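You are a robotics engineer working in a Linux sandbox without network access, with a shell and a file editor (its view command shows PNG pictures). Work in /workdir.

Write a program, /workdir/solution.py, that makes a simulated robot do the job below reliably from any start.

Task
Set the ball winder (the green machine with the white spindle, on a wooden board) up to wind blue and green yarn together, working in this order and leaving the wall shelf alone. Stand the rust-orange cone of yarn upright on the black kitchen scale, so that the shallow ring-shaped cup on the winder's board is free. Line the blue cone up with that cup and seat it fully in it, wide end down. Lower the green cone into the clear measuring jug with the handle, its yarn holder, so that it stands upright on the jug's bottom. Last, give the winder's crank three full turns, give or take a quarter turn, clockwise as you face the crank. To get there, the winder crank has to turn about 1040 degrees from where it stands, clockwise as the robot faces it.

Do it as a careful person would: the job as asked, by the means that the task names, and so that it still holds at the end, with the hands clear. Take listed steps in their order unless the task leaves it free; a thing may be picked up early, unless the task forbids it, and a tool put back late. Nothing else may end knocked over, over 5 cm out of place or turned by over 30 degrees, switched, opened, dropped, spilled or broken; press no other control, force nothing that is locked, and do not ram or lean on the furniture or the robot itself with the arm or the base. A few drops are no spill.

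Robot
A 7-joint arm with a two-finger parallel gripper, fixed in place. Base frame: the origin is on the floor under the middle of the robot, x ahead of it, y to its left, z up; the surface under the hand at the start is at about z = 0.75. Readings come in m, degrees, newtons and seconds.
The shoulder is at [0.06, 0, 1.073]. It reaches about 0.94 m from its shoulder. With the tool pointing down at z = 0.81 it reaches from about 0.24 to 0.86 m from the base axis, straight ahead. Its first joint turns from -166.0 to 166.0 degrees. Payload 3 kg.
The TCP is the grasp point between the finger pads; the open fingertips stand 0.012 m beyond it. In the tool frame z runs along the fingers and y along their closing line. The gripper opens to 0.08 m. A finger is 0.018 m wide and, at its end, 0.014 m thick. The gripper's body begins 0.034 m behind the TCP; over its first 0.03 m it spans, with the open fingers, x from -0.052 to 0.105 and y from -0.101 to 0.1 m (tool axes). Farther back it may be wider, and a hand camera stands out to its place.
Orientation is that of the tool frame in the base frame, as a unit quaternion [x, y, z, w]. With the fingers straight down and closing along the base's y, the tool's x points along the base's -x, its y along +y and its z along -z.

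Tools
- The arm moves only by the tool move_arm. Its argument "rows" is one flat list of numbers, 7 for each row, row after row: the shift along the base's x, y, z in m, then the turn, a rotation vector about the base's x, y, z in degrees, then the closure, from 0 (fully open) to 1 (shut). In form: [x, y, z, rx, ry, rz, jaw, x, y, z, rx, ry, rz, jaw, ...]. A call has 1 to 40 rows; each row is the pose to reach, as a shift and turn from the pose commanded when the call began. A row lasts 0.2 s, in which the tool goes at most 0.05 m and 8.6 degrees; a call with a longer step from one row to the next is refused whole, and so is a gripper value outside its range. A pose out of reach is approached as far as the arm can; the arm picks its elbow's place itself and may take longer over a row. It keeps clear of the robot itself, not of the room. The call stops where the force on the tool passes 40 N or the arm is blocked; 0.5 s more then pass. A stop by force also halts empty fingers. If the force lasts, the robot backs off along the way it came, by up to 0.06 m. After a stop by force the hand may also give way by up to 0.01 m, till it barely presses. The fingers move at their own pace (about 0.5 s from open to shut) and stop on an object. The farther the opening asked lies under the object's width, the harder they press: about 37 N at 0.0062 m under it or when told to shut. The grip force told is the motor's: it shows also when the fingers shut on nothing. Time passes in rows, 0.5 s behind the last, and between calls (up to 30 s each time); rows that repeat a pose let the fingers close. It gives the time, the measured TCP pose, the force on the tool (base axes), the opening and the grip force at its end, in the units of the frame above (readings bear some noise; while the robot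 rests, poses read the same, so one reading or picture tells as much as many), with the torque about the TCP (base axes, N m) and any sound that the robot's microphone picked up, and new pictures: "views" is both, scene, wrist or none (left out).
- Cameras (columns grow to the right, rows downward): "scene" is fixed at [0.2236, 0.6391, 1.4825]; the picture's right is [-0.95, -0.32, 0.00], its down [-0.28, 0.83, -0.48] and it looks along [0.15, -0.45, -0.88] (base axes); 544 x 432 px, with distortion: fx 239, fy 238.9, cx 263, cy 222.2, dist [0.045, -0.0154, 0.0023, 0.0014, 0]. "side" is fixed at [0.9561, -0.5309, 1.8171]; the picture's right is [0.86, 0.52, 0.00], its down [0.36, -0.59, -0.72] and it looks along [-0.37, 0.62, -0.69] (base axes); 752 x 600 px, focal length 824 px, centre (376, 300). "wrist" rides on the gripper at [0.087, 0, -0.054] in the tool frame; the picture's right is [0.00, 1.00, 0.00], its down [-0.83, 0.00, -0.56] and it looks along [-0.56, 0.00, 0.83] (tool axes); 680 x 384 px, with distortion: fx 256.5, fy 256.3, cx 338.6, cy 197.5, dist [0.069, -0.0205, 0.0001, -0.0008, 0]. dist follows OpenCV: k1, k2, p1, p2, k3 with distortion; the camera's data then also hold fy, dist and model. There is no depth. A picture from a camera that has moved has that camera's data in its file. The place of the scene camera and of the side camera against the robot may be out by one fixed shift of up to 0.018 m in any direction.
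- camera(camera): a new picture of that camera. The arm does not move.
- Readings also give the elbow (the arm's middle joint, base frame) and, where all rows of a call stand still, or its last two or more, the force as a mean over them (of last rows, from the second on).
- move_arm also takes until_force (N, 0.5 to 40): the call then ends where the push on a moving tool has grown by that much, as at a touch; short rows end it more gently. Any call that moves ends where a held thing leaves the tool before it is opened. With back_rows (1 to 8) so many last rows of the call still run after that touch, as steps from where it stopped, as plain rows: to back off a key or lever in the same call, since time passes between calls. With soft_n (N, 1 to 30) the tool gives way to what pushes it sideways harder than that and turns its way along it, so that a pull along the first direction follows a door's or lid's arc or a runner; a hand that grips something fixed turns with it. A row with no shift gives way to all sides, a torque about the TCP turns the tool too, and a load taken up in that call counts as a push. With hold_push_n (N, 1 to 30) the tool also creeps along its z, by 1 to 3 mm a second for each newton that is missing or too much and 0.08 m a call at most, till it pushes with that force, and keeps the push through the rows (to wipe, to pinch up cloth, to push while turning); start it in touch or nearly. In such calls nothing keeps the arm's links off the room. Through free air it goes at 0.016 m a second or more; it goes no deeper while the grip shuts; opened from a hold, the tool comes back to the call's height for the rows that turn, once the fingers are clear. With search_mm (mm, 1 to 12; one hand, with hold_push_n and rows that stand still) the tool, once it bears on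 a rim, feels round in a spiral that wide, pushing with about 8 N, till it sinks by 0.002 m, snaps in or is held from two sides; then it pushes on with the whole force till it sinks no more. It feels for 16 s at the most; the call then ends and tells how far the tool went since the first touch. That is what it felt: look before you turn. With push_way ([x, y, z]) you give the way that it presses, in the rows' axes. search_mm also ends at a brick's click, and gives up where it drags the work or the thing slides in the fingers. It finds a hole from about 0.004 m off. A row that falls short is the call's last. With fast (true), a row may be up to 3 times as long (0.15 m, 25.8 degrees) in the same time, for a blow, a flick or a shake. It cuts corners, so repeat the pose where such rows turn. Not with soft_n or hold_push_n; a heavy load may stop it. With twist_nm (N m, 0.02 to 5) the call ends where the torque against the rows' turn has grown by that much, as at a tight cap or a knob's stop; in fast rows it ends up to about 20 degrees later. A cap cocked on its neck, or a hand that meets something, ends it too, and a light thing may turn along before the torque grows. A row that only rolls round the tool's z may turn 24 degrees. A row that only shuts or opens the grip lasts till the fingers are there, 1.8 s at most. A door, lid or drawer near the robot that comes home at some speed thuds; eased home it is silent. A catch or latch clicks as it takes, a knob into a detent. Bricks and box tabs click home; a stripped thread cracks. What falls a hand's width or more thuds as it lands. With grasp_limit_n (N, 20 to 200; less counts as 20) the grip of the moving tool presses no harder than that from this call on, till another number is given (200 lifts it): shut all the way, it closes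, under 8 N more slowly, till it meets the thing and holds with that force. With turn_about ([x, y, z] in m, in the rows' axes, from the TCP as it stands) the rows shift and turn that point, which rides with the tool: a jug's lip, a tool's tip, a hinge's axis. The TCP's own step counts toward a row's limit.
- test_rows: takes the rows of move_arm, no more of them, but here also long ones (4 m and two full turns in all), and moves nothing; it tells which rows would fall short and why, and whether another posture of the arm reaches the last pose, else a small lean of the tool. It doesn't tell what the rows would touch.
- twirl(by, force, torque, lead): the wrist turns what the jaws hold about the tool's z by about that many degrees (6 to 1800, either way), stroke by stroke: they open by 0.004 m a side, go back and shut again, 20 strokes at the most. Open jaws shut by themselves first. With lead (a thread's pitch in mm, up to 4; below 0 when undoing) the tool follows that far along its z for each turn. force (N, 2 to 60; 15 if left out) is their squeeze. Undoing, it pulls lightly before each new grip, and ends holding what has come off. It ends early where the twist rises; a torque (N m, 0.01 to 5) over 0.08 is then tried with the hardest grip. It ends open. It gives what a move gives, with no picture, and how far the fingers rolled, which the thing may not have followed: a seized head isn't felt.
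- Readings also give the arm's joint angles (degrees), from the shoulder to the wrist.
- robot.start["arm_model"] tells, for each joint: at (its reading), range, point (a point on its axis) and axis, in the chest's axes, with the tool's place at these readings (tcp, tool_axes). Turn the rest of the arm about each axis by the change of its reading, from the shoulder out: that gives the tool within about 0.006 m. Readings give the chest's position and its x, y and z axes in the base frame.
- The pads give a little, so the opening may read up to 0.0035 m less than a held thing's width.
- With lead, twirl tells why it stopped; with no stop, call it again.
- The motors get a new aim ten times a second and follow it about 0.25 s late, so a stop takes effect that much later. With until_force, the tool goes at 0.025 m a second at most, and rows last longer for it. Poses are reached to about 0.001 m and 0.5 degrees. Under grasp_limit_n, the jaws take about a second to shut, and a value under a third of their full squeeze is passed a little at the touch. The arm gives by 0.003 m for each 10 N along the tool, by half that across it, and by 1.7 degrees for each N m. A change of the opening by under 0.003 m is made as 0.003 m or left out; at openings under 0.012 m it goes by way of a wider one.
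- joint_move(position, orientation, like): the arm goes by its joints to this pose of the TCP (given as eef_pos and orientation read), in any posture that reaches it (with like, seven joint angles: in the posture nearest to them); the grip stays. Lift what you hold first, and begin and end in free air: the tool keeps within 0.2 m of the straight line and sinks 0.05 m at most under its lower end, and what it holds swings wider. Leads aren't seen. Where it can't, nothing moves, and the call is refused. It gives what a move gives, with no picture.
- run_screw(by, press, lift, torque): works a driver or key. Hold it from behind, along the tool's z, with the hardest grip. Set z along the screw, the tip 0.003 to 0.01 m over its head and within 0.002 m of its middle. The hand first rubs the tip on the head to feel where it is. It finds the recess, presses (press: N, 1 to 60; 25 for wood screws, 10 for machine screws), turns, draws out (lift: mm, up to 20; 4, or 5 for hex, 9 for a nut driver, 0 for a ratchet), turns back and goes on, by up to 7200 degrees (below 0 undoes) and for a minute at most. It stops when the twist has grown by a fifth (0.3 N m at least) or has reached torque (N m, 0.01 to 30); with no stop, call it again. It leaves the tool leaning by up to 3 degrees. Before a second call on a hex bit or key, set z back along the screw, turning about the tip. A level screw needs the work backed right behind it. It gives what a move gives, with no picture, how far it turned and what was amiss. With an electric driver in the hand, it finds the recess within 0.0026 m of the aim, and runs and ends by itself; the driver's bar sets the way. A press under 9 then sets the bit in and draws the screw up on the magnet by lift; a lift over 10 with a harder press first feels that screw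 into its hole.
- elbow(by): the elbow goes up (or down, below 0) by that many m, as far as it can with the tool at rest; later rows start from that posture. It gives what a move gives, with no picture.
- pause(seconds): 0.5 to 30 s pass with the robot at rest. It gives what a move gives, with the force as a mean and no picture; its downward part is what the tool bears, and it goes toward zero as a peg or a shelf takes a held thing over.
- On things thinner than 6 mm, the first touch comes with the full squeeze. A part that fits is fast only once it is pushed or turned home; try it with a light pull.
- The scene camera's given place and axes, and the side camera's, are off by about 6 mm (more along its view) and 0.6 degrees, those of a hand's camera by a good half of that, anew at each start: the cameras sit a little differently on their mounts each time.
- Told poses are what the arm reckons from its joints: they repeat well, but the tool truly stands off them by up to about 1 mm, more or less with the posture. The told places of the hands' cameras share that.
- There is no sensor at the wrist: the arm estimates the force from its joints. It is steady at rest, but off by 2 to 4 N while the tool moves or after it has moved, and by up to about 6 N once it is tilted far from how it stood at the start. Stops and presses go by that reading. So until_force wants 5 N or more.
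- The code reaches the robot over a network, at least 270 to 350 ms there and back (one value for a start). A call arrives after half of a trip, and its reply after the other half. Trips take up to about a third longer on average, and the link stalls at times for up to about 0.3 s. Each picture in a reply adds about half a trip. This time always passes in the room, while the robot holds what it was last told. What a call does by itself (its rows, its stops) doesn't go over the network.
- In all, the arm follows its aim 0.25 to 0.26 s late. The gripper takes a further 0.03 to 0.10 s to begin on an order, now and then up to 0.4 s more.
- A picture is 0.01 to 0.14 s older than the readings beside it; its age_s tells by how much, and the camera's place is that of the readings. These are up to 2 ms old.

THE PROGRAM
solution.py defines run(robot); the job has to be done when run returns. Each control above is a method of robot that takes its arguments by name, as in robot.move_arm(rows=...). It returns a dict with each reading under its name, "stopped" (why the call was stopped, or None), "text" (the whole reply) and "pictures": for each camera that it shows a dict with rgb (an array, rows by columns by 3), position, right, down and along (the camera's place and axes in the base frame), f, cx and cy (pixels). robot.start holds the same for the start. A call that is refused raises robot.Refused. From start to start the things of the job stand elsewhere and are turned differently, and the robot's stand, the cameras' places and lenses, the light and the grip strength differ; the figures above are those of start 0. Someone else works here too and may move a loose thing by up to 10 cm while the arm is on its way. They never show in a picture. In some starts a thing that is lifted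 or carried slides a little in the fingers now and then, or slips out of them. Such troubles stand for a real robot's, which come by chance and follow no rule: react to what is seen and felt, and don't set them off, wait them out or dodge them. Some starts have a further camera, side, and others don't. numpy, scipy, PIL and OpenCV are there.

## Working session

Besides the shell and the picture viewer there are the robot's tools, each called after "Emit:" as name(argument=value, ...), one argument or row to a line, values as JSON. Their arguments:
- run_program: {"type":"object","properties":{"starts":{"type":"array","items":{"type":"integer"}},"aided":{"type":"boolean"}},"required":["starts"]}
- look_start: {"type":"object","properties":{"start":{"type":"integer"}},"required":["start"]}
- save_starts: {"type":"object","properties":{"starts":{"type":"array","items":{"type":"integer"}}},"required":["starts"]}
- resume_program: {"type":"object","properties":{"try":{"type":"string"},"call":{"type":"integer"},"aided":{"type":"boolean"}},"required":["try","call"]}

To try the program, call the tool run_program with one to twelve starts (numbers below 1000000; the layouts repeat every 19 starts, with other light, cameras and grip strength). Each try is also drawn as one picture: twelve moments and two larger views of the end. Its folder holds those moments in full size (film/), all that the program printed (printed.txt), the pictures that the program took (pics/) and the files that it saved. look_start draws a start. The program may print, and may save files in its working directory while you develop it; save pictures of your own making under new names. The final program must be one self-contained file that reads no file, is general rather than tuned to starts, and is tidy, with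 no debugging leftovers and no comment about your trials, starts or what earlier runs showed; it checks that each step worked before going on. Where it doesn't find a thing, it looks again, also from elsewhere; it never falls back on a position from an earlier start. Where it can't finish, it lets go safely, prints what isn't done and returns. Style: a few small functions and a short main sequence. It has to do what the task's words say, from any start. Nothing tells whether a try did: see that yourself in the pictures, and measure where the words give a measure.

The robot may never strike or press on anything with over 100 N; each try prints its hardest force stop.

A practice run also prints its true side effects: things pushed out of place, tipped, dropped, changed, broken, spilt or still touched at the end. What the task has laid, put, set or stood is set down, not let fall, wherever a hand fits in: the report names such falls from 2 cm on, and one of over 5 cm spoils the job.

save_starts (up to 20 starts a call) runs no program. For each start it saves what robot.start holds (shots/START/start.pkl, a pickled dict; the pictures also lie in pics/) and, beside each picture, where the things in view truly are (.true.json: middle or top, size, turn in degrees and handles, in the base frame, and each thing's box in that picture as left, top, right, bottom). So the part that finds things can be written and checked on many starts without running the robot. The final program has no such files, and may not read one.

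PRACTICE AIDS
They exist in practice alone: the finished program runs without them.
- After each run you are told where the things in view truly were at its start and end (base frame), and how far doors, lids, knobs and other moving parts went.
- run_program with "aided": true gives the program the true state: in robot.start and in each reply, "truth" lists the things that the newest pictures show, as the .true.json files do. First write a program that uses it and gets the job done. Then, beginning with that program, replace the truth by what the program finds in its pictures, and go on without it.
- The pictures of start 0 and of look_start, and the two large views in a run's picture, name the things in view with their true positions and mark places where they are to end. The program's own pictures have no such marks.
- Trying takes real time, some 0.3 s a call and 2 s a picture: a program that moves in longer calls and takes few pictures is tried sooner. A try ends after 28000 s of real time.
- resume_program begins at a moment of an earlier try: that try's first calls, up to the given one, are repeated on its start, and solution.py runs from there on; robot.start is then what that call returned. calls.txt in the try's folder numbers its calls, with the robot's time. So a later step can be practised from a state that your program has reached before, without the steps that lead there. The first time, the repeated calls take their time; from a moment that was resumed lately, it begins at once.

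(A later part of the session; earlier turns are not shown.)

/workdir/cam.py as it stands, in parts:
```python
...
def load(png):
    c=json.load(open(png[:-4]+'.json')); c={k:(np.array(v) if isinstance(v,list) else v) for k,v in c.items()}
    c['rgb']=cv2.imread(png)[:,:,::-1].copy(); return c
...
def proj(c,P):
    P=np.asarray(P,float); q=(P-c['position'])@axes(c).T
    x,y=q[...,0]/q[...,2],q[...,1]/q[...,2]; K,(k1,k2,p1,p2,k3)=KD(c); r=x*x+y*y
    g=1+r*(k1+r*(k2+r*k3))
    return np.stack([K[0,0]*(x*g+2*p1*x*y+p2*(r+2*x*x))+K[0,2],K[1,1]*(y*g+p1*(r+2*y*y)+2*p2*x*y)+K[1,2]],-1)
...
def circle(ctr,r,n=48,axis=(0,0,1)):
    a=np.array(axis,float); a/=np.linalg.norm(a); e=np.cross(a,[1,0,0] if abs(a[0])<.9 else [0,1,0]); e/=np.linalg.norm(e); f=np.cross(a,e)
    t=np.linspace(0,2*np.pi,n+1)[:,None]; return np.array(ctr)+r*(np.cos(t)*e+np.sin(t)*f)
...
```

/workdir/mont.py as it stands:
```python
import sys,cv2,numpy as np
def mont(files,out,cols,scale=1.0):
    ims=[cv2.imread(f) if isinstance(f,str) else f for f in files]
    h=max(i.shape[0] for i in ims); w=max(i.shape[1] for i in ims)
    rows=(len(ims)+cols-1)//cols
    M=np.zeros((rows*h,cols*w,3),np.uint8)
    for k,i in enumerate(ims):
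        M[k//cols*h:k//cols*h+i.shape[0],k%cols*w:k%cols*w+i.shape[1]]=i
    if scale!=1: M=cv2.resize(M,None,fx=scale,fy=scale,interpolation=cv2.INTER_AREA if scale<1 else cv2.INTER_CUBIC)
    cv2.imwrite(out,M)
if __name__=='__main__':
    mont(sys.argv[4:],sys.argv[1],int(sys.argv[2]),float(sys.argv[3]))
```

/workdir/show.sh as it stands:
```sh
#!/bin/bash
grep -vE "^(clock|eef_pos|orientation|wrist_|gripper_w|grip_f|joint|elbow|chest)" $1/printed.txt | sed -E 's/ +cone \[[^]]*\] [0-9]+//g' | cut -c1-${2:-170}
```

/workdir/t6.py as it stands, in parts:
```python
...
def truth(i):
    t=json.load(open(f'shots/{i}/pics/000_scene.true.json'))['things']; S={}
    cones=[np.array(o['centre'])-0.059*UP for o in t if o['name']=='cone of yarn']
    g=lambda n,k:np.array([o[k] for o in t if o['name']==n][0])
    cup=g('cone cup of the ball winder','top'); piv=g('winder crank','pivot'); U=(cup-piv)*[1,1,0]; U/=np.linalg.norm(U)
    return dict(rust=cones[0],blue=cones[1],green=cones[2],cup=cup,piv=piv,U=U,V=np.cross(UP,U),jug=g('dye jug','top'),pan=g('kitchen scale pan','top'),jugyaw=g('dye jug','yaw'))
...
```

```bash
cd /workdir; cat solution.py | sed -n 1,400p; cat t6.py; cat tab.py; ls runs; ls runs/007_start0
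```

```text
import numpy as np, cv2, pickle
from scipy.spatial.transform import Rotation as Rot
SH=np.array([0.06,0.])
def att(yaw,tilt,lean=0):
    return Rot.from_euler('ZXY',[yaw,lean,180-tilt],degrees=True)
def bearing(p): return np.degrees(np.arctan2(p[1],p[0]-0.06))
def unit(a): a=np.radians(a); return np.array([np.cos(a),np.sin(a),0])
UP=np.array([0,0,1.])
class Arm:
    def __init__(s,robot,ang=(0,0,0)):
        s.r=robot; s.last=robot.start; s.jaw=0.; s.log=[]
        s.p=np.array(s.last['eef_pos']); s.R=Rot.from_quat(s.last['orientation']); s.a=np.array(ang,float)
    def send(s,poses,**kw):
        for k in range(0,len(poses),20):
            part=poses[k:k+20]; rows=[]
            for p,a in part: rows+=[*(p-s.p),*(att(*a)*s.R.inv()).as_rotvec(degrees=True),s.jaw]
            L=s.last=s.r.move_arm(rows=[float(x) for x in rows],**kw)
            s.p,s.a=part[-1]; s.R=att(*s.a)
            m=np.array(L['eef_pos']); Rm=Rot.from_quat(L['orientation'])
            print(f"t{L['clock']:.1f}",s.p.round(3),s.a.round(),'err',((m-s.p)*1000).round(1),round(np.degrees((Rm*s.R.inv()).magnitude()),1),L['stopped'],'F',L['wrist_force'],'w',L['gripper_width'],L['grip_force'],'q',np.round(L['joint angles']).astype(int).tolist())
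            if L['stopped']:
                s.p,s.R=m,Rm; e=Rm.as_euler("ZXY",degrees=True); s.a=np.array([s.a[0]+(e[0]-s.a[0]+180)%360-180,(180-e[2]+180)%360-180,e[1]]); return False
        return True
    def go(s,p=None,a=None,step=0.04,arc=False,**kw):
        p=s.p if p is None else np.array(p,float); a=s.a if a is None else np.array(a,float)
        n=int(max(1,np.ceil(np.linalg.norm(p-s.p)*(1.2 if arc else 1)/step),np.ceil(np.linalg.norm(a-s.a)/6.5)))
        P=[]
        for t in np.arange(1,n+1)/n:
            q=s.p+(p-s.p)*t
            if arc:
                r=np.hypot(*(s.p[:2]-SH))*(1-t)+np.hypot(*(p[:2]-SH))*t
                q[:2]=SH+r*unit(bearing(s.p)*(1-t)+bearing(p)*t)[:2]
            P.append((q,s.a+(a-s.a)*t))
        return s.send(P+P[-1:],**kw)
    def grip(s,w,**kw):
        s.jaw=1-w/0.08; s.send([(s.p,s.a)]*4,**kw)
    def pic(s,cam='wrist'):
        r=s.r.camera(camera=cam); s.log.append((cam,r['pictures'][cam],s.last['eef_pos'],s.last['orientation'],r.get('truth')))
        for o in r.get('truth',[]):
            if o['name']=='cone of yarn' and o['centre'][2]<1.2: print('      cone',o['centre'],o['tilt'],end='')
            if o['name']=='winder crank': print('      crank',o['now'],o['handles'],end='')
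        print()
        return r['pictures'][cam]
    def save(s): pickle.dump(s.log,open('log.pkl','wb'))
HAND=np.array([(x,y,z) for x in(-.025,.025) for y in np.linspace(-.1,.1,9) for z in(-.034,-.07,-.1)]+[(-.052,y,z) for y in(-.02,.02) for z in(-.034,-.07)]+[(x,y,-.04) for x in(.06,.105) for y in(-.02,.02)]+[(0,y,z) for y in(-.058,.058) for z in(.012,-.02)])
def clear(p,a,obst):
    P=p+att(*a).apply(HAND)
    return min(np.maximum(np.hypot(*(P[:,:2]-o[:2]).T)-r,P[:,2]-top).min() for o,r,top in obst)
def run(robot):
    a=Arm(robot); S={}
    def upd(truth):
        n=0
        for o in truth:
            k=o['name']
            if k=='cone of yarn':
                if o['centre'][2]>1.2: continue
                k=['rust','blue','green'][min(n,2)]; n+=1; p=np.array(o['centre'])-0.059*UP
            else: p=np.array(o.get('top',o.get('pivot',o.get('centre'))))
            if k in S and np.linalg.norm(S[k]-p)>0.004 and k not in('number wheel',): print('   CHANGE',k,S[k].round(3),'->',p.round(3),o.get('tilt'),'tcp',a.p.round(3))
            S[k]=p
    def pic(tag,cam='wrist'):
        r=robot.camera(camera=cam); a.log.append((tag,r['pictures'][cam],a.last['eef_pos'],a.last['orientation'],r['truth'],a.last['gripper_width'])); upd(r['truth'])
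    def over(t,h,yaw,tilt=-34,**kw):
        R=att(yaw,tilt); cam=t*[1,1,0]+[0,0,0.75+h]
        a.go(cam-R.apply([0.087,0,-0.054]),(yaw,tilt,0),arc=True)
    upd(robot.start['truth'])
    b0=bearing(a.p)
    for d in(-70,-35,0,35,70):
        b=np.clip(b0+d,-130,130); a.go([*(SH+0.36*unit(b)[:2]),1.15],(b,-12,0),arc=True); pic('survey')
    cup=S['cone cup of the ball winder']; piv=S['winder crank']; U=(cup-piv)*[1,1,0]; U/=np.linalg.norm(U); wy=np.degrees(np.arctan2(U[1],U[0]))
    over(S['dye jug'],0.38,bearing(S['dye jug']),-25); pic('jug')
    over(piv-0.12*U,0.3,wy,-10); pic('winder')
    b=bearing(cup); G=0.092
    a.go(piv-0.1*U+0.25*UP,(b+180,-34,0),arc=True); pic('winder2')
    def pick(k,yaw,tilt,G):
        for _ in range(3):
            p=S[k]; a.go(p+0.2*UP,(yaw,tilt,0),arc=True); pic('hover '+k)
            if np.linalg.norm(p-S[k])<0.004: break
        a.go(p+(G+0.04)*UP-0.04*np.tan(np.radians(tilt))*unit(yaw)); a.go(p+G*UP,until_force=12); pic('at '+k)
        if np.linalg.norm(p-S[k])>0.004:
            a.go(p+0.2*UP); return pick(k,yaw,tilt,G)
        a.grip(0); pic('grip '+k)
    def place(k,tgt,G,w=0.08):
        pic('above '+k); print('   HELD',k,((S[k]+G*UP-a.p)*1000).round(), a.last['gripper_width'])
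        if a.last['gripper_width']<0.01: a.grip(0.08); pic('lost '+k); pic('lost '+k,'scene'); return
        a.go(S[tgt]+(G+0.03)*UP,step=0.025); pic('low '+k)
        a.go(S[tgt]+(G-0.01)*UP,until_force=6); a.grip(w); a.go(a.p+0.1*UP-0.07*np.tan(np.radians(a.a[1]))*unit(a.a[0])); pic('done '+k)
    pick('rust',b+180,-45,G)
    pan=S['kitchen scale pan']
    a.go(a.p+0.05*UP,step=0.015) and a.go(cup-0.07*unit(b)+0.24*UP,step=0.02) and a.go(pan+0.24*UP-0.05*unit(bearing(pan)),(bearing(pan)+180,-45,0),arc=True,step=0.03)
    place('rust','kitchen scale pan',G)
    a.go(a.p*[1,1,0]+1.03*UP)
    a.go(cup-0.05*U+0.2*UP,(b+180,-45,0),arc=True); pic('cup')
    a.go(cup-0.25*unit(b)+0.27*UP)
    def obst(k): return [(S[c],0.036,0.87) for c in('blue','green') if c!=k]+[(S['dye jug'],0.09,0.895),(S['winder crank']+0.06*U,0.045,0.9),(S['winder crank']-0.06*U,0.04,0.85)]
    p=S['blue']; bb=bearing(p); r=np.hypot(*(p[:2]-SH))
    cand=[y for y in range(-60,181,15) if (y<=105 or r>0.52) and (abs(y)>=60 or r<0.55)]
    y=max(cand,key=lambda y:min(clear(p+G*UP,(bb+y,-45,0),obst('blue')),0.04)-abs(y-90)*1e-4); print('yaw',y,r,clear(p+G*UP,(bb+y,-45,0),obst('blue')))
    pick('blue',bb+y,-45,G)
    a.go(a.p+0.16*UP,step=0.025) and a.go(cup-0.07*unit(b)+0.24*UP,(b+180,-45,0),arc=True,step=0.03)
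    place('blue','cone cup of the ball winder',G)
    a.go(cup-0.25*unit(b)+0.27*UP)
    p=S['green']; bb=bearing(p)
    y=max(range(-60,181,15),key=lambda y:min(clear(p+0.11*UP,(bb+y,0,0),obst('green')),0.04)-abs(y)*1e-4)
    over(p,0.36,bb+y); pic('top green')
    pick('green',bb+y,0,0.11)
    jug=S['dye jug']
    a.go(a.p+0.165*UP,step=0.025) and a.go(jug+0.275*UP,(bearing(jug),0,0),arc=True,step=0.03)
    place('green','dye jug',0.11,0.065)
    jug=S['dye jug']; over(jug,0.36,bearing(jug)); pic('top jug')
    a.save()
from cam import *; from kin import *; from lib1 import att,bearing,unit,UP
def truth(i):
    t=json.load(open(f'shots/{i}/pics/000_scene.true.json'))['things']; S={}
    cones=[np.array(o['centre'])-0.059*UP for o in t if o['name']=='cone of yarn']
    g=lambda n,k:np.array([o[k] for o in t if o['name']==n][0])
    cup=g('cone cup of the ball winder','top'); piv=g('winder crank','pivot'); U=(cup-piv)*[1,1,0]; U/=np.linalg.norm(U)
    return dict(rust=cones[0],blue=cones[1],green=cones[2],cup=cup,piv=piv,U=U,V=np.cross(UP,U),jug=g('dye jug','top'),pan=g('kitchen scale pan','top'),jugyaw=g('dye jug','yaw'))
def obst(S,skip=''):
    o=dict(spindle=(S['piv']+.061*S['U'],.012,.9),disc=(S['piv']+.061*S['U'],.045,.845),guide=(S['piv']+.128*S['U']-.055*S['V'],.012,.89),crank=(S['piv']-.055*S['U'],.04,.853),
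      jug=(S['jug'],.07,.895),handle=(S['jug']+.08*unit(S['jugyaw']),.025,.885),green=(S['green'],.028,.868),blue=(S['blue'],.028,.868),pot=(S['piv']+.276*S['U']+.13*S['V'],.04,.85),beaker=(S['piv']+.236*S['U']+.22*S['V'],.04,.85))
    return {k:v for k,v in o.items() if k not in skip}
def clear(M,q,S,skip=''):
    B=M.balls(q); best=(9,)
    for k,(o,r,top) in obst(S,skip).items():
        d=np.hypot(np.maximum(np.hypot(*(B[:,:2]-o[:2]).T)-r,0),np.maximum(B[:,2]-top,0))-M.r
        best=min(best,(round(d.min()*1000),k,int(d.argmin())),key=lambda x:x[0]) if len(best)>1 else (round(d.min()*1000),k,int(d.argmin()))
    u=(B-S['piv'])@S['U']; d=np.hypot(np.maximum(0.095-u,0),np.maximum(1.2-B[:,2],0))-M.r
    return min(best,(round(d.min()*1000),'shelf',int(d.argmin())))
def solve(M,p,yaw,tilt,lean=0):
    b=bearing(p); return M.ik(p,att(yaw,tilt,lean),np.radians([b,30,0,110,0,40,b-yaw]))
if __name__=='__main__':
  M=Model(pickle.load(open('shots/0/start.pkl','rb')))
  for i,q in [(1,[-79,60,9,71,-36,5,-153]),(0,[69,40,-4,113,-8,-20,-171]),(3,[70,40,-6,114,-11,-19,-168]),(17,[40,71,4,55,-11,9,-173]),(0,[30,70,-5,57,11,8,-187])]:
    print(i,clear(M,np.radians(q),truth(i)))
  print(0,clear(M,np.radians([88,71,-76,120,43,96,-51]),truth(0),'blue'))
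  for i in range(19):
    S=truth(i); out=[]
    for th in (25,30,35,40):
        row=[]
        for tgt in('cup','pan'):
            p=S[tgt]+.092*UP; res=[]
            for dy in range(150,211,10) if tgt=='cup' else range(90,211,15):
                q=solve(M,p,bearing(p)+dy,-th)
                if q is not None and q[3]>np.radians(42): res.append((clear(M,q,S),dy,int(np.degrees(q[3]))))
            row.append(max(res,key=lambda x:min(x[0][0],40)-abs(x[1]-180)*.01) if res else None)
        if all(row): out.append(f"{th}: "+' '.join(f"{r[0][0]}{r[0][1][:3]}@{r[1]}/j{r[2]}" for r in row))
    print(i,' | '.join(out))
import json,pickle,sys,numpy as np
for i in map(int,sys.argv[1:]):
    s=pickle.load(open(f'shots/{i}/start.pkl','rb'))
    t=json.load(open(f'shots/{i}/pics/000_scene.true.json'))['things']
    print('==',i,'eef',s['eef_pos'],s['orientation'],'chest',s['chest position'],list(s['pictures']), 'sh',s['arm_model']['point'][0])
    for c,p in s['pictures'].items(): print('    cam',c,p['position'],p['along'],p['f'],p['rgb'].shape)
    for o in t:
        if o['name'] in('cone of yarn','kitchen scale pan','cone cup of the ball winder','dye jug','winder crank','measuring jug','winder spindle'):
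            print('   ',o['name'][:14].ljust(14),{k:v for k,v in o.items() if k not in('name','box','tilt','foot_top_z','moves','shut_open')})
    print('    others',[(o['name'],o.get('centre')) for o in t if o['name'] not in ('cone of yarn','kitchen scale pan','cone cup of the ball winder','dye jug','winder crank','measuring jug','winder spindle','number wheel','counter key')])
002_start12
003_start17
004_start17
005_start10
006_start10
007_start0
007_start1
007_start2
007_start3
007_start4
007_start5
calls.txt
film
film.png
log.pkl
pics
printed.txt
solution.py
```

View /workdir/start0/pics/000_side.png

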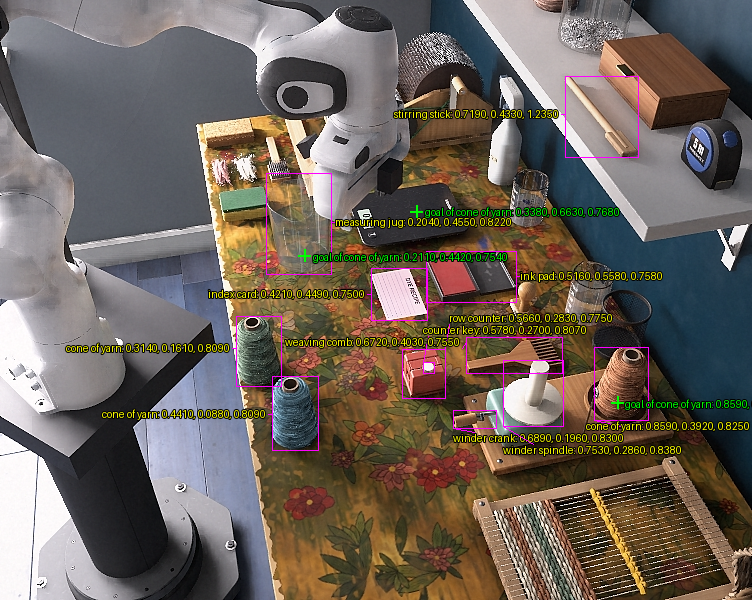

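```bash
cd /workdir; cat runs/006_start10/solution.py | sed -n 42,120p; cat shots/0/pics/000_scene.true.json | python3 -c "
import json,sys
for o in json.load(sys.stdin)['things']: print({k:v for k,v in o.items() if k!='box'})"
python3 -c "
import pickle,cv2
from mont import mont
ims=[]
for s in (0,1,2,3,4,5):
    L=pickle.load(open(f'runs/007_start{s}/log.pkl','rb'))
    print(s,[l[0] for l in L])
    if s in (0,2): ims+=[l[1]['rgb'][:,:,::-1].copy() for l in L[:8]]
mont(ims[:8],'v/a.png',3,0.9)
print(L[0][1].keys())
"
```

```text
        print()
        return r['pictures'][cam]
    def save(s): pickle.dump(s.log,open('log.pkl','wb'))
def run(robot):
    a=Arm(robot)
    T={}
    for o in robot.start['truth']: T.setdefault(o['name'],[]).append(o)
    c=T['winder crank'][0]; piv=np.array(c['pivot']); y=np.degrees(np.arctan2(c['axis'][1],c['axis'][0])); U=unit(y); V=unit(y+90)
    R=0.038; r=0.008; D=45
    def pose(phi,mid):
        f=np.radians(phi); rock=(phi-mid)/D*8
        A=np.array([y,20,13+rock])
        s=-r*np.radians(phi-mid-rock)*np.clip(2*np.sin(np.radians(mid+13*0)),-1,1)
        along=np.cos(np.radians(A[2]))*UP-np.sin(np.radians(A[2]))*V
        return piv-0.064*U+R*(np.cos(f)*UP-np.sin(f)*V)+(0.003+s)*along,A
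    p,A=pose(40,40+D/2)
    a.go(p+0.2*UP,A,arc=True); a.grip(0.03)
    a.go(p+0.04*UP); a.go(p,until_force=8)
    for k in range(17):
        ph=40+D*k
        a.jaw=1-0.0135/0.08
        if not a.send([pose(ph+d,ph+D/2) for d in np.array([0,0,.25,.5,.75,1,1])*D],until_force=25): break
        print('   want',ph+D,end=''); r_=robot.camera(camera='scene') if 0 else None
        a.jaw=1-0.026/0.08
        a.send([(a.p,a.a),pose(ph+D,ph+1.5*D),pose(ph+D,ph+1.5*D)])
        a.pic()
        if k in(2,3): a.pic('side')
    a.grip(0.04); a.go(a.p+0.1*UP); a.pic()
    a.save()
{'name': 'cone of yarn', 'centre': [0.859, 0.392, 0.825], 'size': [0.072, 0.072, 0.118], 'yaw': -45.0, 'tilt': 0, 'foot_top_z': [0.766, 0.884]}
{'name': 'kitchen scale pan', 'top': [0.338, 0.663, 0.768], 'size': [0.146, 0.14], 'yaw': -45.0}
{'name': 'cone of yarn', 'centre': [0.441, 0.088, 0.809], 'size': [0.072, 0.072, 0.118], 'yaw': -84.0, 'tilt': 0, 'foot_top_z': [0.75, 0.868]}
{'name': 'cone cup of the ball winder', 'top': [0.859, 0.392, 0.766], 'size': [0.086, 0.086], 'yaw': -45.0}
{'name': 'cone of yarn', 'centre': [0.314, 0.161, 0.809], 'size': [0.072, 0.072, 0.118], 'yaw': 14.0, 'tilt': 0, 'foot_top_z': [0.75, 0.868]}
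{'name': 'dye jug', 'top': [0.211, 0.442, 0.754], 'size': [0.072, 0.072], 'yaw': 119.0}
{'name': 'winder crank', 'centre': [0.689, 0.196, 0.83], 'handles': [[0.685, 0.184, 0.837]], 'moves': 'turns', 'axis': [0.71, 0.71, 0.0], 'pivot': [0.71, 0.243, 0.808], 'now': 40.0, 'shut_open': [0.0, 360.0]}
{'name': 'counter key', 'centre': [0.578, 0.27, 0.807], 'handles': [[0.578, 0.27, 0.811]], 'moves': 'slides', 'axis': [0.0, 0.0, -1.0], 'now': -0.0, 'shut_open': [0.0, 0.005]}
{'name': 'number wheel', 'centre': [0.56, 0.283, 0.777], 'moves': 'turns', 'axis': [-0.71, 0.71, 0.0], 'pivot': [0.563, 0.28, 0.777], 'now': -0.0, 'shut_open': [0.0, 360.0]}
{'name': 'row counter', 'centre': [0.566, 0.283, 0.775], 'size': [0.056, 0.06, 0.05], 'yaw': -45.0, 'tilt': 0, 'foot_top_z': [0.75, 0.8]}
{'name': 'stirring stick', 'centre': [0.719, 0.433, 1.235], 'size': [0.195, 0.022, 0.01], 'yaw': -45.0, 'tilt': 0, 'foot_top_z': [1.23, 1.24]}
{'name': 'index card', 'centre': [0.421, 0.449, 0.75], 'size': [0.127, 0.076, 0.0], 'yaw': -45.0, 'tilt': 0, 'foot_top_z': [0.75, 0.75]}
{'name': 'winder spindle', 'centre': [0.753, 0.286, 0.838], 'moves': 'turns', 'axis': [0.0, 0.0, 1.0], 'pivot': [0.753, 0.286, 0.813], 'now': 200.0, 'shut_open': [0.0, 360.0]}
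{'name': 'measuring jug', 'centre': [0.204, 0.455, 0.822], 'size': [0.173, 0.12, 0.145], 'yaw': 119.0, 'tilt': 0, 'foot_top_z': [0.75, 0.895], 'handles': [[0.165, 0.525, 0.83]]}
{'name': 'weaving comb', 'centre': [0.672, 0.403, 0.755], 'size': [0.064, 0.16, 0.011], 'yaw': -45.0, 'tilt': 0, 'foot_top_z': [0.75, 0.761]}
{'name': 'ink pad', 'centre': [0.516, 0.558, 0.758], 'size': [0.11, 0.144, 0.016], 'yaw': -45.0, 'tilt': 0, 'foot_top_z': [0.75, 0.766]}
0 ['survey', 'survey', 'survey', 'survey', 'survey', 'jug', 'winder', 'winder2', 'hover rust', 'at rust', 'grip rust', 'above rust', 'low rust', 'done rust', 'cup', 'hover blue', 'at blue', 'hover blue', 'at blue', 'grip blue', 'above blue', 'low blue', 'done blue', 'top green', 'hover green', 'at green', 'grip green', 'above green', 'lost green', 'lost green', 'top jug']
1 ['survey', 'survey', 'survey', 'survey', 'survey', 'jug', 'winder', 'winder2', 'hover rust', 'at rust', 'grip rust', 'above rust', 'low rust', 'done rust', 'cup', 'hover blue', 'at blue', 'grip blue', 'above blue', 'low blue', 'done blue', 'top green', 'hover green', 'at green', 'grip green', 'above green', 'low green', 'done green', 'top jug']
2 ['survey', 'survey', 'survey', 'survey', 'survey', 'jug', 'winder', 'winder2', 'hover rust', 'at rust', 'grip rust', 'above rust', 'low rust', 'done rust', 'cup', 'hover blue', 'at blue', 'hover blue', 'at blue', 'grip blue', 'above blue', 'low blue', 'done blue', 'top green', 'hover green', 'at green', 'grip green', 'above green', 'low green', 'done green', 'top jug']
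3 ['survey', 'survey', 'survey', 'survey', 'survey', 'jug', 'winder', 'winder2', 'hover rust', 'at rust', 'grip rust', 'above rust', 'low rust', 'done rust', 'cup', 'hover blue', 'at blue', 'grip blue', 'above blue', 'lost blue', 'lost blue', 'top green', 'hover green', 'at green', 'grip green', 'above green', 'lost green', 'lost green', 'top jug']
4 ['survey', 'survey', 'survey', 'survey', 'survey', 'jug', 'winder', 'winder2', 'hover rust', 'at rust', 'grip rust', 'above rust', 'low rust', 'done rust', 'cup', 'hover blue', 'at blue', 'grip blue', 'above blue', 'lost blue', 'lost blue', 'top green', 'hover green', 'at green', 'grip green', 'above green', 'lost green', 'lost green', 'top jug']
5 ['survey', 'survey', 'survey', 'survey', 'survey', 'jug', 'winder', 'winder2', 'hover rust', 'at rust', 'grip rust', 'above rust', 'low rust', 'done rust', 'cup', 'hover blue', 'at blue', 'grip blue', 'above blue', 'low blue', 'done blue', 'top green', 'hover green', 'at green', 'grip green', 'above green', 'low green', 'done green', 'top jug']
dict_keys(['position', 'right', 'down', 'along', 'f', 'cx', 'cy', 'fy', 'dist', 'model', 'age_s', 'rgb'])
```

View /workdir/v/a.png

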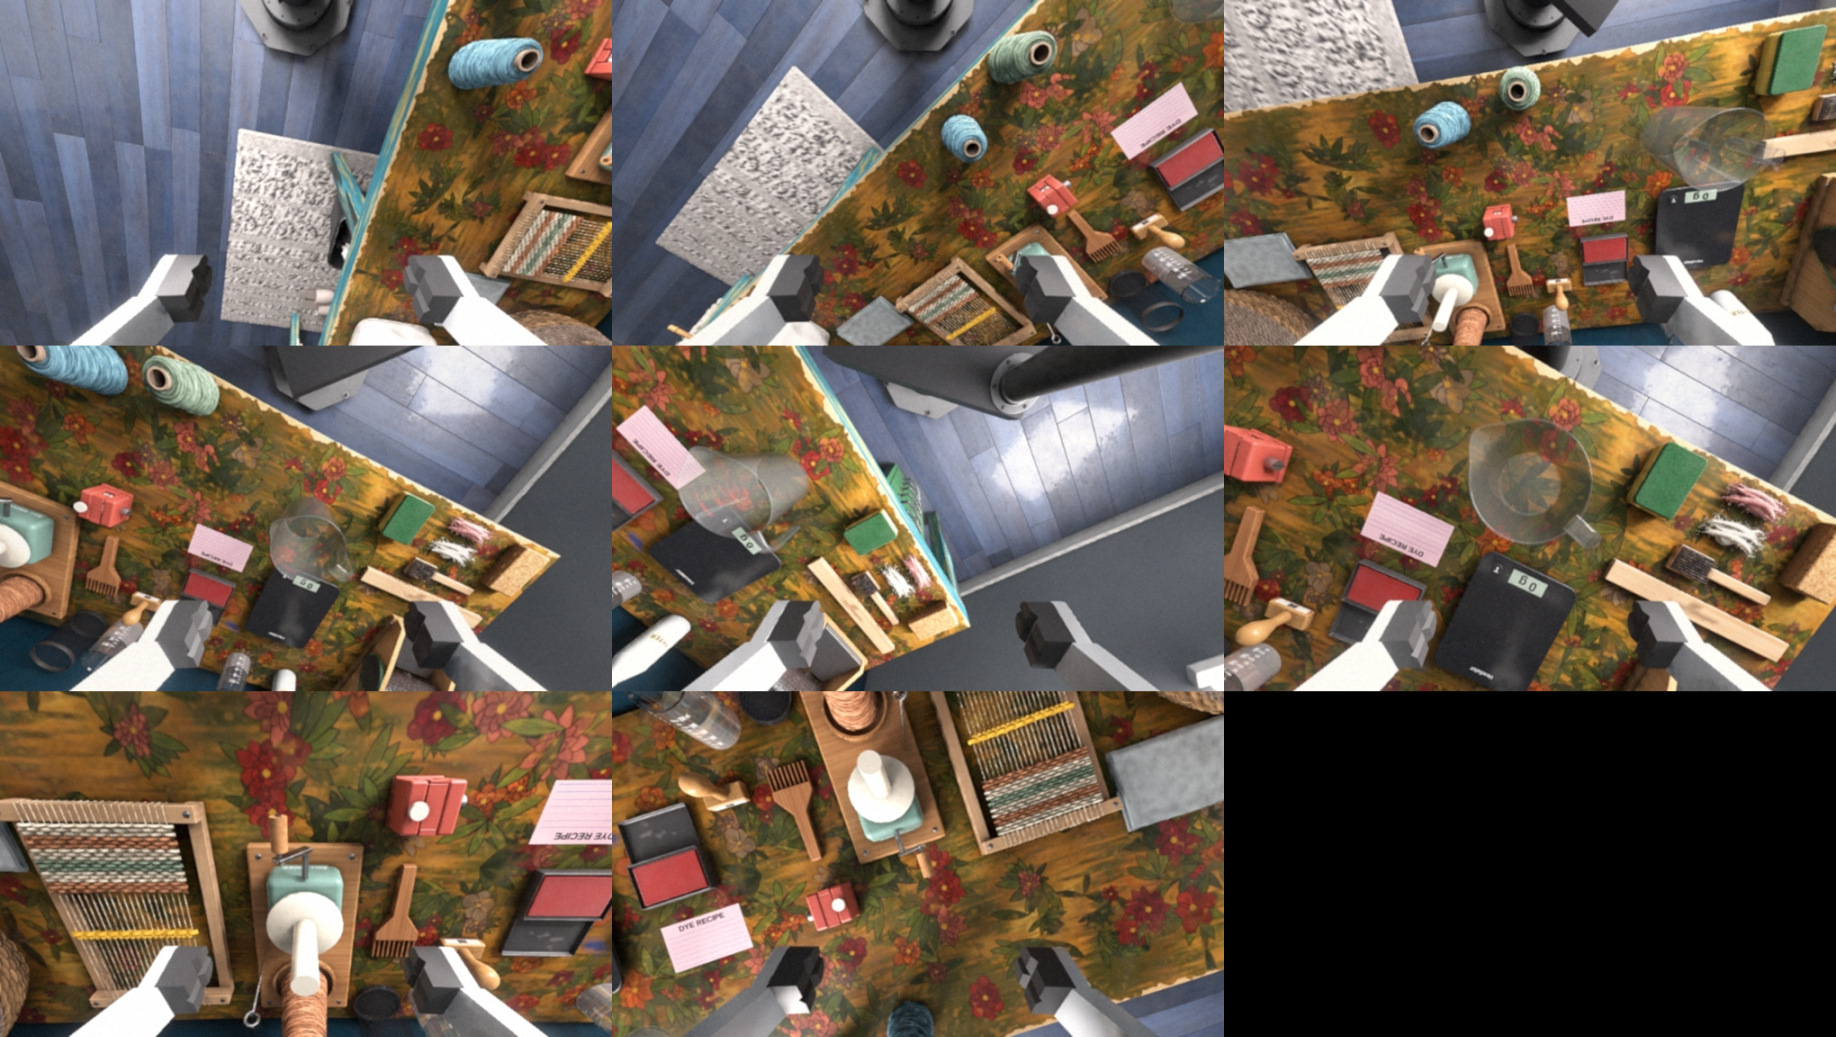

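```bash
cd /workdir; for s in 0 3 4; do echo == $s; ./show.sh runs/007_start$s 200 | grep -n -E "CHANGE|HELD|left|yaw" ; done; ./show.sh runs/007_start4 200 | sed -n 28,75p
```

```text
== 0
18:   CHANGE rust [0.859 0.393 0.766] -> [0.319 0.617 0.915] 0 tcp [0.319 0.617 1.008]
19:   HELD rust [ 0.  0. -1.] 0.0535
21:   CHANGE rust [0.319 0.617 0.915] -> [0.338 0.663 0.797] 0 tcp [0.338 0.663 0.89 ]
25:   CHANGE rust [0.338 0.663 0.797] -> [0.337 0.672 0.768] 0 tcp [0.31  0.6   0.975]
29:yaw 15 0.39103068933269164 0.05159134978243945
34:   CHANGE blue [0.441 0.088 0.75 ] -> [0.488 0.017 0.75 ] 0 tcp [0.449 0.092 0.849]
43:   CHANGE blue [0.488 0.017 0.75 ] -> [0.796 0.362 0.914] 0 tcp [0.796 0.361 1.006]
44:   HELD blue [-0.  1.  0.] 0.0535
46:   CHANGE blue [0.796 0.362 0.914] -> [0.859 0.393 0.796] 0 tcp [0.859 0.392 0.888]
50:   CHANGE blue [0.859 0.393 0.796] -> [0.859 0.393 0.766] 0 tcp [0.796 0.361 0.957]
60:   HELD green [ 102. -280. -169.] 0.0
== 3
18:   CHANGE rust [0.859 0.393 0.766] -> [0.318 0.616 0.913] 0 tcp [0.319 0.617 1.008]
19:   HELD rust [-1. -1. -3.] 0.053
21:   CHANGE rust [0.318 0.616 0.913] -> [0.337 0.662 0.795] 0 tcp [0.338 0.663 0.89 ]
25:   CHANGE rust [0.337 0.662 0.795] -> [0.336 0.665 0.768] 0 tcp [0.31  0.599 0.973]
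29:yaw 105 0.5015436172457985 0.03371930009000634
34:t87.2 [0.535 0.161 1.002] [124. -45.   0.] err [ -0.6   0.3 -49. ] 0.4 stopped in row 5: the held thing left the tool; the commanded pose is now the measured one F [-0.2, -1.7, -0.8] w 0.0 29.5 q [117
35:   CHANGE blue [0.534 0.161 0.75 ] -> [0.538 0.164 0.75 ] 0 tcp [0.534 0.161 0.953]
36:   HELD blue [   4.    3. -111.] 0.0
46:   HELD green [ 139. -204. -169.] 0.0
== 4
18:   CHANGE rust [0.788 0.463 0.766] -> [0.254 0.686 0.916] 0 tcp [0.253 0.686 1.008]
19:   HELD rust [1. 0. 0.] 0.0537
21:   CHANGE rust [0.254 0.686 0.916] -> [0.267 0.735 0.797] 0 tcp [0.267 0.734 0.89 ]
25:   CHANGE rust [0.267 0.735 0.797] -> [0.267 0.735 0.768] 0 tcp [0.248 0.667 0.96 ]
29:yaw 180 0.5211765535785354 0.04167222432618938
36:   HELD blue [-197. -204. -164.] 0.0
47:   HELD green [-159.  -67. -169.] 0.0
t74.4 [0.577 0.329 1.036] [212. -45.   0.] err [-0.1 -0.3 -0.8] 0.2 None F [0.1, 0.9, -2.9] w 0.0797 0.0 q [32, 5, 0, 139, -3, -9, -177]
yaw 180 0.5211765535785354 0.04167222432618938
t76.5 [0.532 0.221 0.95 ] [205. -45.   0.] err [ 0.  -0.4 -0.3] 0.4 None F [-3.1, 1.8, 0.8] w 0.0797 0.2 q [30, 7, -5, 156, -3, -28, -178]
t78.3 [0.496 0.204 0.882] [205. -45.   0.] err [22.8 10.9 42.4] 0.4 None F [-0.2, 0.1, -0.5] w 0.0797 0.1 q [24, 11, 1, 158, 0, -33, -181]
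t80.0 [0.532 0.221 0.842] [205. -45.   0.] err [-0.6 -1.  70.9] 0.8 None F [-0.4, 0.5, -1.1] w 0.0797 0.1 q [24, 14, 1, 155, 0, -33, -180]
t82.6 [0.532 0.221 0.842] [205. -45.   0.] err [-1.  -0.9 70.2] 0.8 None F [-0.3, 0.9, 0.3] w 0.0 15.1 q [24, 14, 1, 155, 0, -33, -180]
t85.8 [0.532 0.221 1.002] [205. -45.   0.] err [-1.8 -0.6 70.4] 0.9 None F [-0.3, 0.6, -3.3] w 0.0 15.4 q [28, -14, -4, 154, -8, -4, -174]
t89.3 [0.729 0.425 1.006] [212. -45.   0.] err [-1.3 -0.5 70.3] 0.8 None F [-0.2, 0.7, -1.9] w 0.0 15.3 q [35, 28, -3, 97, 4, 11, -183]
   HELD blue [-197. -204. -164.] 0.0
t92.0 [0.729 0.425 1.006] [212. -45.   0.] err [-1.4 -0.6 70.3] 0.7 None F [-0.4, 0.8, -1.9] w 0.0798 0.2 q [35, 28, -3, 97, 4, 11, -183]
t95.1 [0.577 0.329 1.036] [212. -45.   0.] err [-1.  -0.8 70.6] 0.6 None F [-0.8, 0.0, -3.4] w 0.0798 0.1 q [35, -3, -2, 136, -1, 3, -179]
t100.1 [0.278 0.405 1.023] [ 85. -38.   0.] err [-1.  -0.3 70.7] 0.7 None F [0.0, 3.8, 3.5] w 0.0798 0.1 q [36, 7, 33, 106, -14, 104, -14]
t103.2 [0.151 0.373 1.017] [ 22. -34.   0.] err [-1.2 -0.7 70.9] 0.9 None F [2.1, 1.1, 0.9] w 0.0798 0.0 q [33, -17, 30, 131, 28, 92, 31]
t106.1 [0.112 0.357 0.95 ] [22.  0.  0.] err [-1.1 -0.5 70. ] 0.9 None F [-1.4, 1.1, -0.7] w 0.0798 0.1 q [40, -39, 42, 155, 28, 59, 38]
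t108.2 [0.112 0.357 0.9  ] [22.  0.  0.] err [-1.4 -0.8 70.6] 0.9 None F [-0.9, -0.1, 1.2] w 0.0798 0.0 q [40, -33, 46, 159, 30, 50, 38]
t110.9 [0.112 0.357 0.86 ] [22.  0.  0.] err [-1.4 -0.7 70.6] 0.9 None F [1.1, 0.7, 2.9] w 0.0798 0.1 q [37, -26, 50, 161, 30, 41, 39]
t113.5 [0.112 0.357 0.86 ] [22.  0.  0.] err [-1.4 -0.7 70.6] 0.9 None F [1.0, 0.7, 2.9] w 0.0 13.7 q [37, -26, 50, 161, 30, 41, 39]
t116.5 [0.112 0.357 1.025] [22.  0.  0.] err [-1.3 -1.  70.4] 0.9 None F [-0.2, 0.9, -0.3] w 0.0 13.3 q [41, -44, 36, 147, 24, 72, 38]
t119.0 [0.271 0.424 1.029] [64.  0.  0.] err [-0.9 -0.7 70.5] 0.6 None F [1.2, 0.2, 0.8] w 0.0 13.3 q [35, -16, 27, 130, 8, 64, -6]
   HELD green [-159.  -67. -169.] 0.0
t121.7 [0.271 0.424 1.029] [64.  0.  0.] err [-1.2 -0.7 70.7] 0.7 None F [1.1, 0.1, 0.9] w 0.08 0.1 q [35, -16, 27, 130, 8, 64, -6]
t125.1 [0.29  0.462 1.017] [ 64. -34.   0.] err [-1.2 -0.9 70.1] 0.9 None F [0.2, 2.0, 3.4] w 0.08 0.0 q [38, 18, 30, 94, -6, 104, 6]
```

```bash
cd /workdir; cat > data.py <<'E'
import pickle,json,numpy as np,glob
UP=np.array([0,0,1.])
def arr(c): return {k:(np.array(v) if isinstance(v,list) else v) for k,v in c.items()}
def logs(s): return [(t,arr(c),np.array(p),np.array(o),tr,w) for t,c,p,o,tr,w in pickle.load(open(f'runs/007_start{s}/log.pkl','rb'))]
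E
cat > c1.py <<'E'
from cam import *; from data import *; from t6 import truth
import matplotlib
E
python3 -c "import matplotlib" 2>&1 | tail -1
cat > c1.py <<'E'
from cam import *; from data import *; from t6 import truth
def samp(c,P):
    uv=proj(c,P); q=(P-c['position'])@c['along']
    ok=(q>0.03)&(uv[:,0]>2)&(uv[:,0]<677)&(uv[:,1]>2)&(uv[:,1]<280)
    im=cv2.GaussianBlur(c['rgb'],(0,0),1.5)
    uv=uv[ok].round().astype(int); return im[uv[:,1],uv[:,0]].astype(float)
def side(c,foot):
    d=c['position']-foot; a0=np.arctan2(d[1],d[0]); P=[]
    for h in np.linspace(.02,.095,8):
        for a in a0+np.linspace(-.8,.8,7): P.append(foot+[(0.036-.117*h)*np.cos(a),(0.036-.117*h)*np.sin(a),h])
    return np.array(P)
def hsv(x): 
    h=cv2.cvtColor((x[None]/255).astype(np.float32),cv2.COLOR_RGB2HSV)[0]; return h
out={}
for s in range(19):
    S=truth(s); pics=[arr(pickle.load(open(f'shots/{s}/start.pkl','rb'))['pictures']['wrist'])]
    if s<6: pics+=[l[1] for l in logs(s)[:9]]
    line=f'{s:2d}'
    for k in('blue','green','rust','disc','pan'):
        X=[]
        for c in pics:
            if k=='disc': P=circle(S['piv']+.061*S['U']+.03*UP,.03)
            elif k=='pan': P=circle(S['pan'],.04)
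            else: P=side(c,S[k])
            X.append(samp(c,P))
        X=np.concatenate(X)
        if len(X)<10: line+=' | '+' '*27; continue
        h=hsv(X); p=np.percentile(h,[15,85],axis=0)
        line+=f' | {k[:2]} {p[0,0]:3.0f}-{p[1,0]:3.0f} {p[0,1]:.2f}-{p[1,1]:.2f} {p[0,2]*255:3.0f}-{p[1,2]*255:3.0f}'
    print(line)
E
python3 c1.py; python3 mont.py v/a.png 4 0.65 $(for i in $(seq 0 18); do echo shots/$i/pics/000_wrist.png; done)
```

```text
ModuleNotFoundError: No module named 'matplotlib'
 0 | bl 194-199 0.27-0.35 104-221 | gr  98-115 0.10-0.16  87-222 | ru  21- 46 0.17-0.56  51-238 | di  31- 60 0.04-0.48 114-254 | pa 180-263 0.04-0.38  47- 75
 1 | bl 198-200 0.33-0.36 130-191 | gr  98-120 0.09-0.14 123-224 | ru  20- 26 0.39-0.54  53-248 | di  21- 52 0.00-0.13 183-255 | pa 230-255 0.06-0.12  50- 61
 2 | bl 180-197 0.11-0.36  77-252 | gr  98-118 0.11-0.18  59-232 | ru  21-115 0.16-0.53  57-221 | di  26- 60 0.02-0.36 123-255 | pa 207-240 0.01-0.10  50- 82
 3 | bl 192-199 0.27-0.35 135-241 | gr 110-120 0.10-0.15  66-231 | ru  20- 22 0.48-0.55  60-206 | di  33- 46 0.06-0.14 172-253 | pa 225-270 0.04-0.11  52- 63
 4 | bl 198-203 0.29-0.39  69-233 | gr 109-144 0.10-0.19  34-217 | ru  18- 23 0.37-0.50  66-219 | di  20-224 0.03-0.28 111-248 | pa  17-305 0.04-0.63  81-204
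 5 | bl 198-200 0.29-0.34 134-194 | gr  98-104 0.11-0.15  95-198 | ru  19- 31 0.46-0.59  43-192 | di  26- 32 0.09-0.15 170-232 | pa 202-300 0.06-0.47  37- 66
 6 | bl 190-195 0.16-0.27 228-246 | gr 131-145 0.08-0.18  84-227 |                             |                             | pa 223-258 0.04-0.15  47- 72
 7 | bl 196-202 0.33-0.41 104-241 |                             | ru   0- 40 0.00-0.47 120-255 | di  23- 52 0.03-0.42 116-248 | pa  27- 52 0.50-0.64  75-128
 8 | bl 191-200 0.28-0.38  92-249 |                             | ru   2- 43 0.00-0.50 153-254 | di  21- 47 0.02-0.47 127-254 | pa  21- 46 0.51-0.66  94-147
 9 | bl 197-199 0.32-0.36 103-156 | gr 103-109 0.08-0.14 126-186 |                             |                             | pa 240-300 0.04-0.10  40- 51
10 |                             | gr 129-132 0.10-0.14 108-212 |                             | di  21- 31 0.04-0.09 204-241 | pa 230-240 0.06-0.14  50- 71
11 | bl 194-198 0.25-0.32 116-220 | gr  85- 98 0.14-0.19  60-200 |                             | di  18- 60 0.01-0.24 126-254 |                            
12 | bl 191-197 0.19-0.34 172-237 | gr  70-132 0.15-0.19  51- 79 |                             | di  26- 60 0.01-0.36 114-232 | pa 228-240 0.08-0.10  50- 53
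13 | bl 193-198 0.21-0.27 162-206 | gr  64- 80 0.10-0.14 187-216 |                             |                             | pa   0-348 0.07-0.10  40- 69
14 |                             |                             | ru  18- 20 0.38-0.44 205-230 | di   0-222 0.01-0.04 180-246 | pa 228-239 0.15-0.20  49- 53
15 | bl 197-198 0.30-0.33 150-216 | gr 112-115 0.12-0.15 106-194 |                             |                             | pa 240-270 0.04-0.07  42- 46
16 | bl 204-205 0.39-0.41 144-187 | gr 146-150 0.13-0.14 164-187 | ru  17-134 0.10-0.42 147-233 | di   8-220 0.02-0.12 143-239 | pa 228-240 0.14-0.18  56- 61
17 | bl 194-199 0.27-0.33 217-240 | gr 129-132 0.13-0.14 143-174 |                             |                             | pa 225-240 0.05-0.15  39- 60
18 | bl 203-229 0.10-0.40 158-244 | gr 153-156 0.15-0.16 158-183 |                             |                             | pa 222-232 0.17-0.22  46- 52
```

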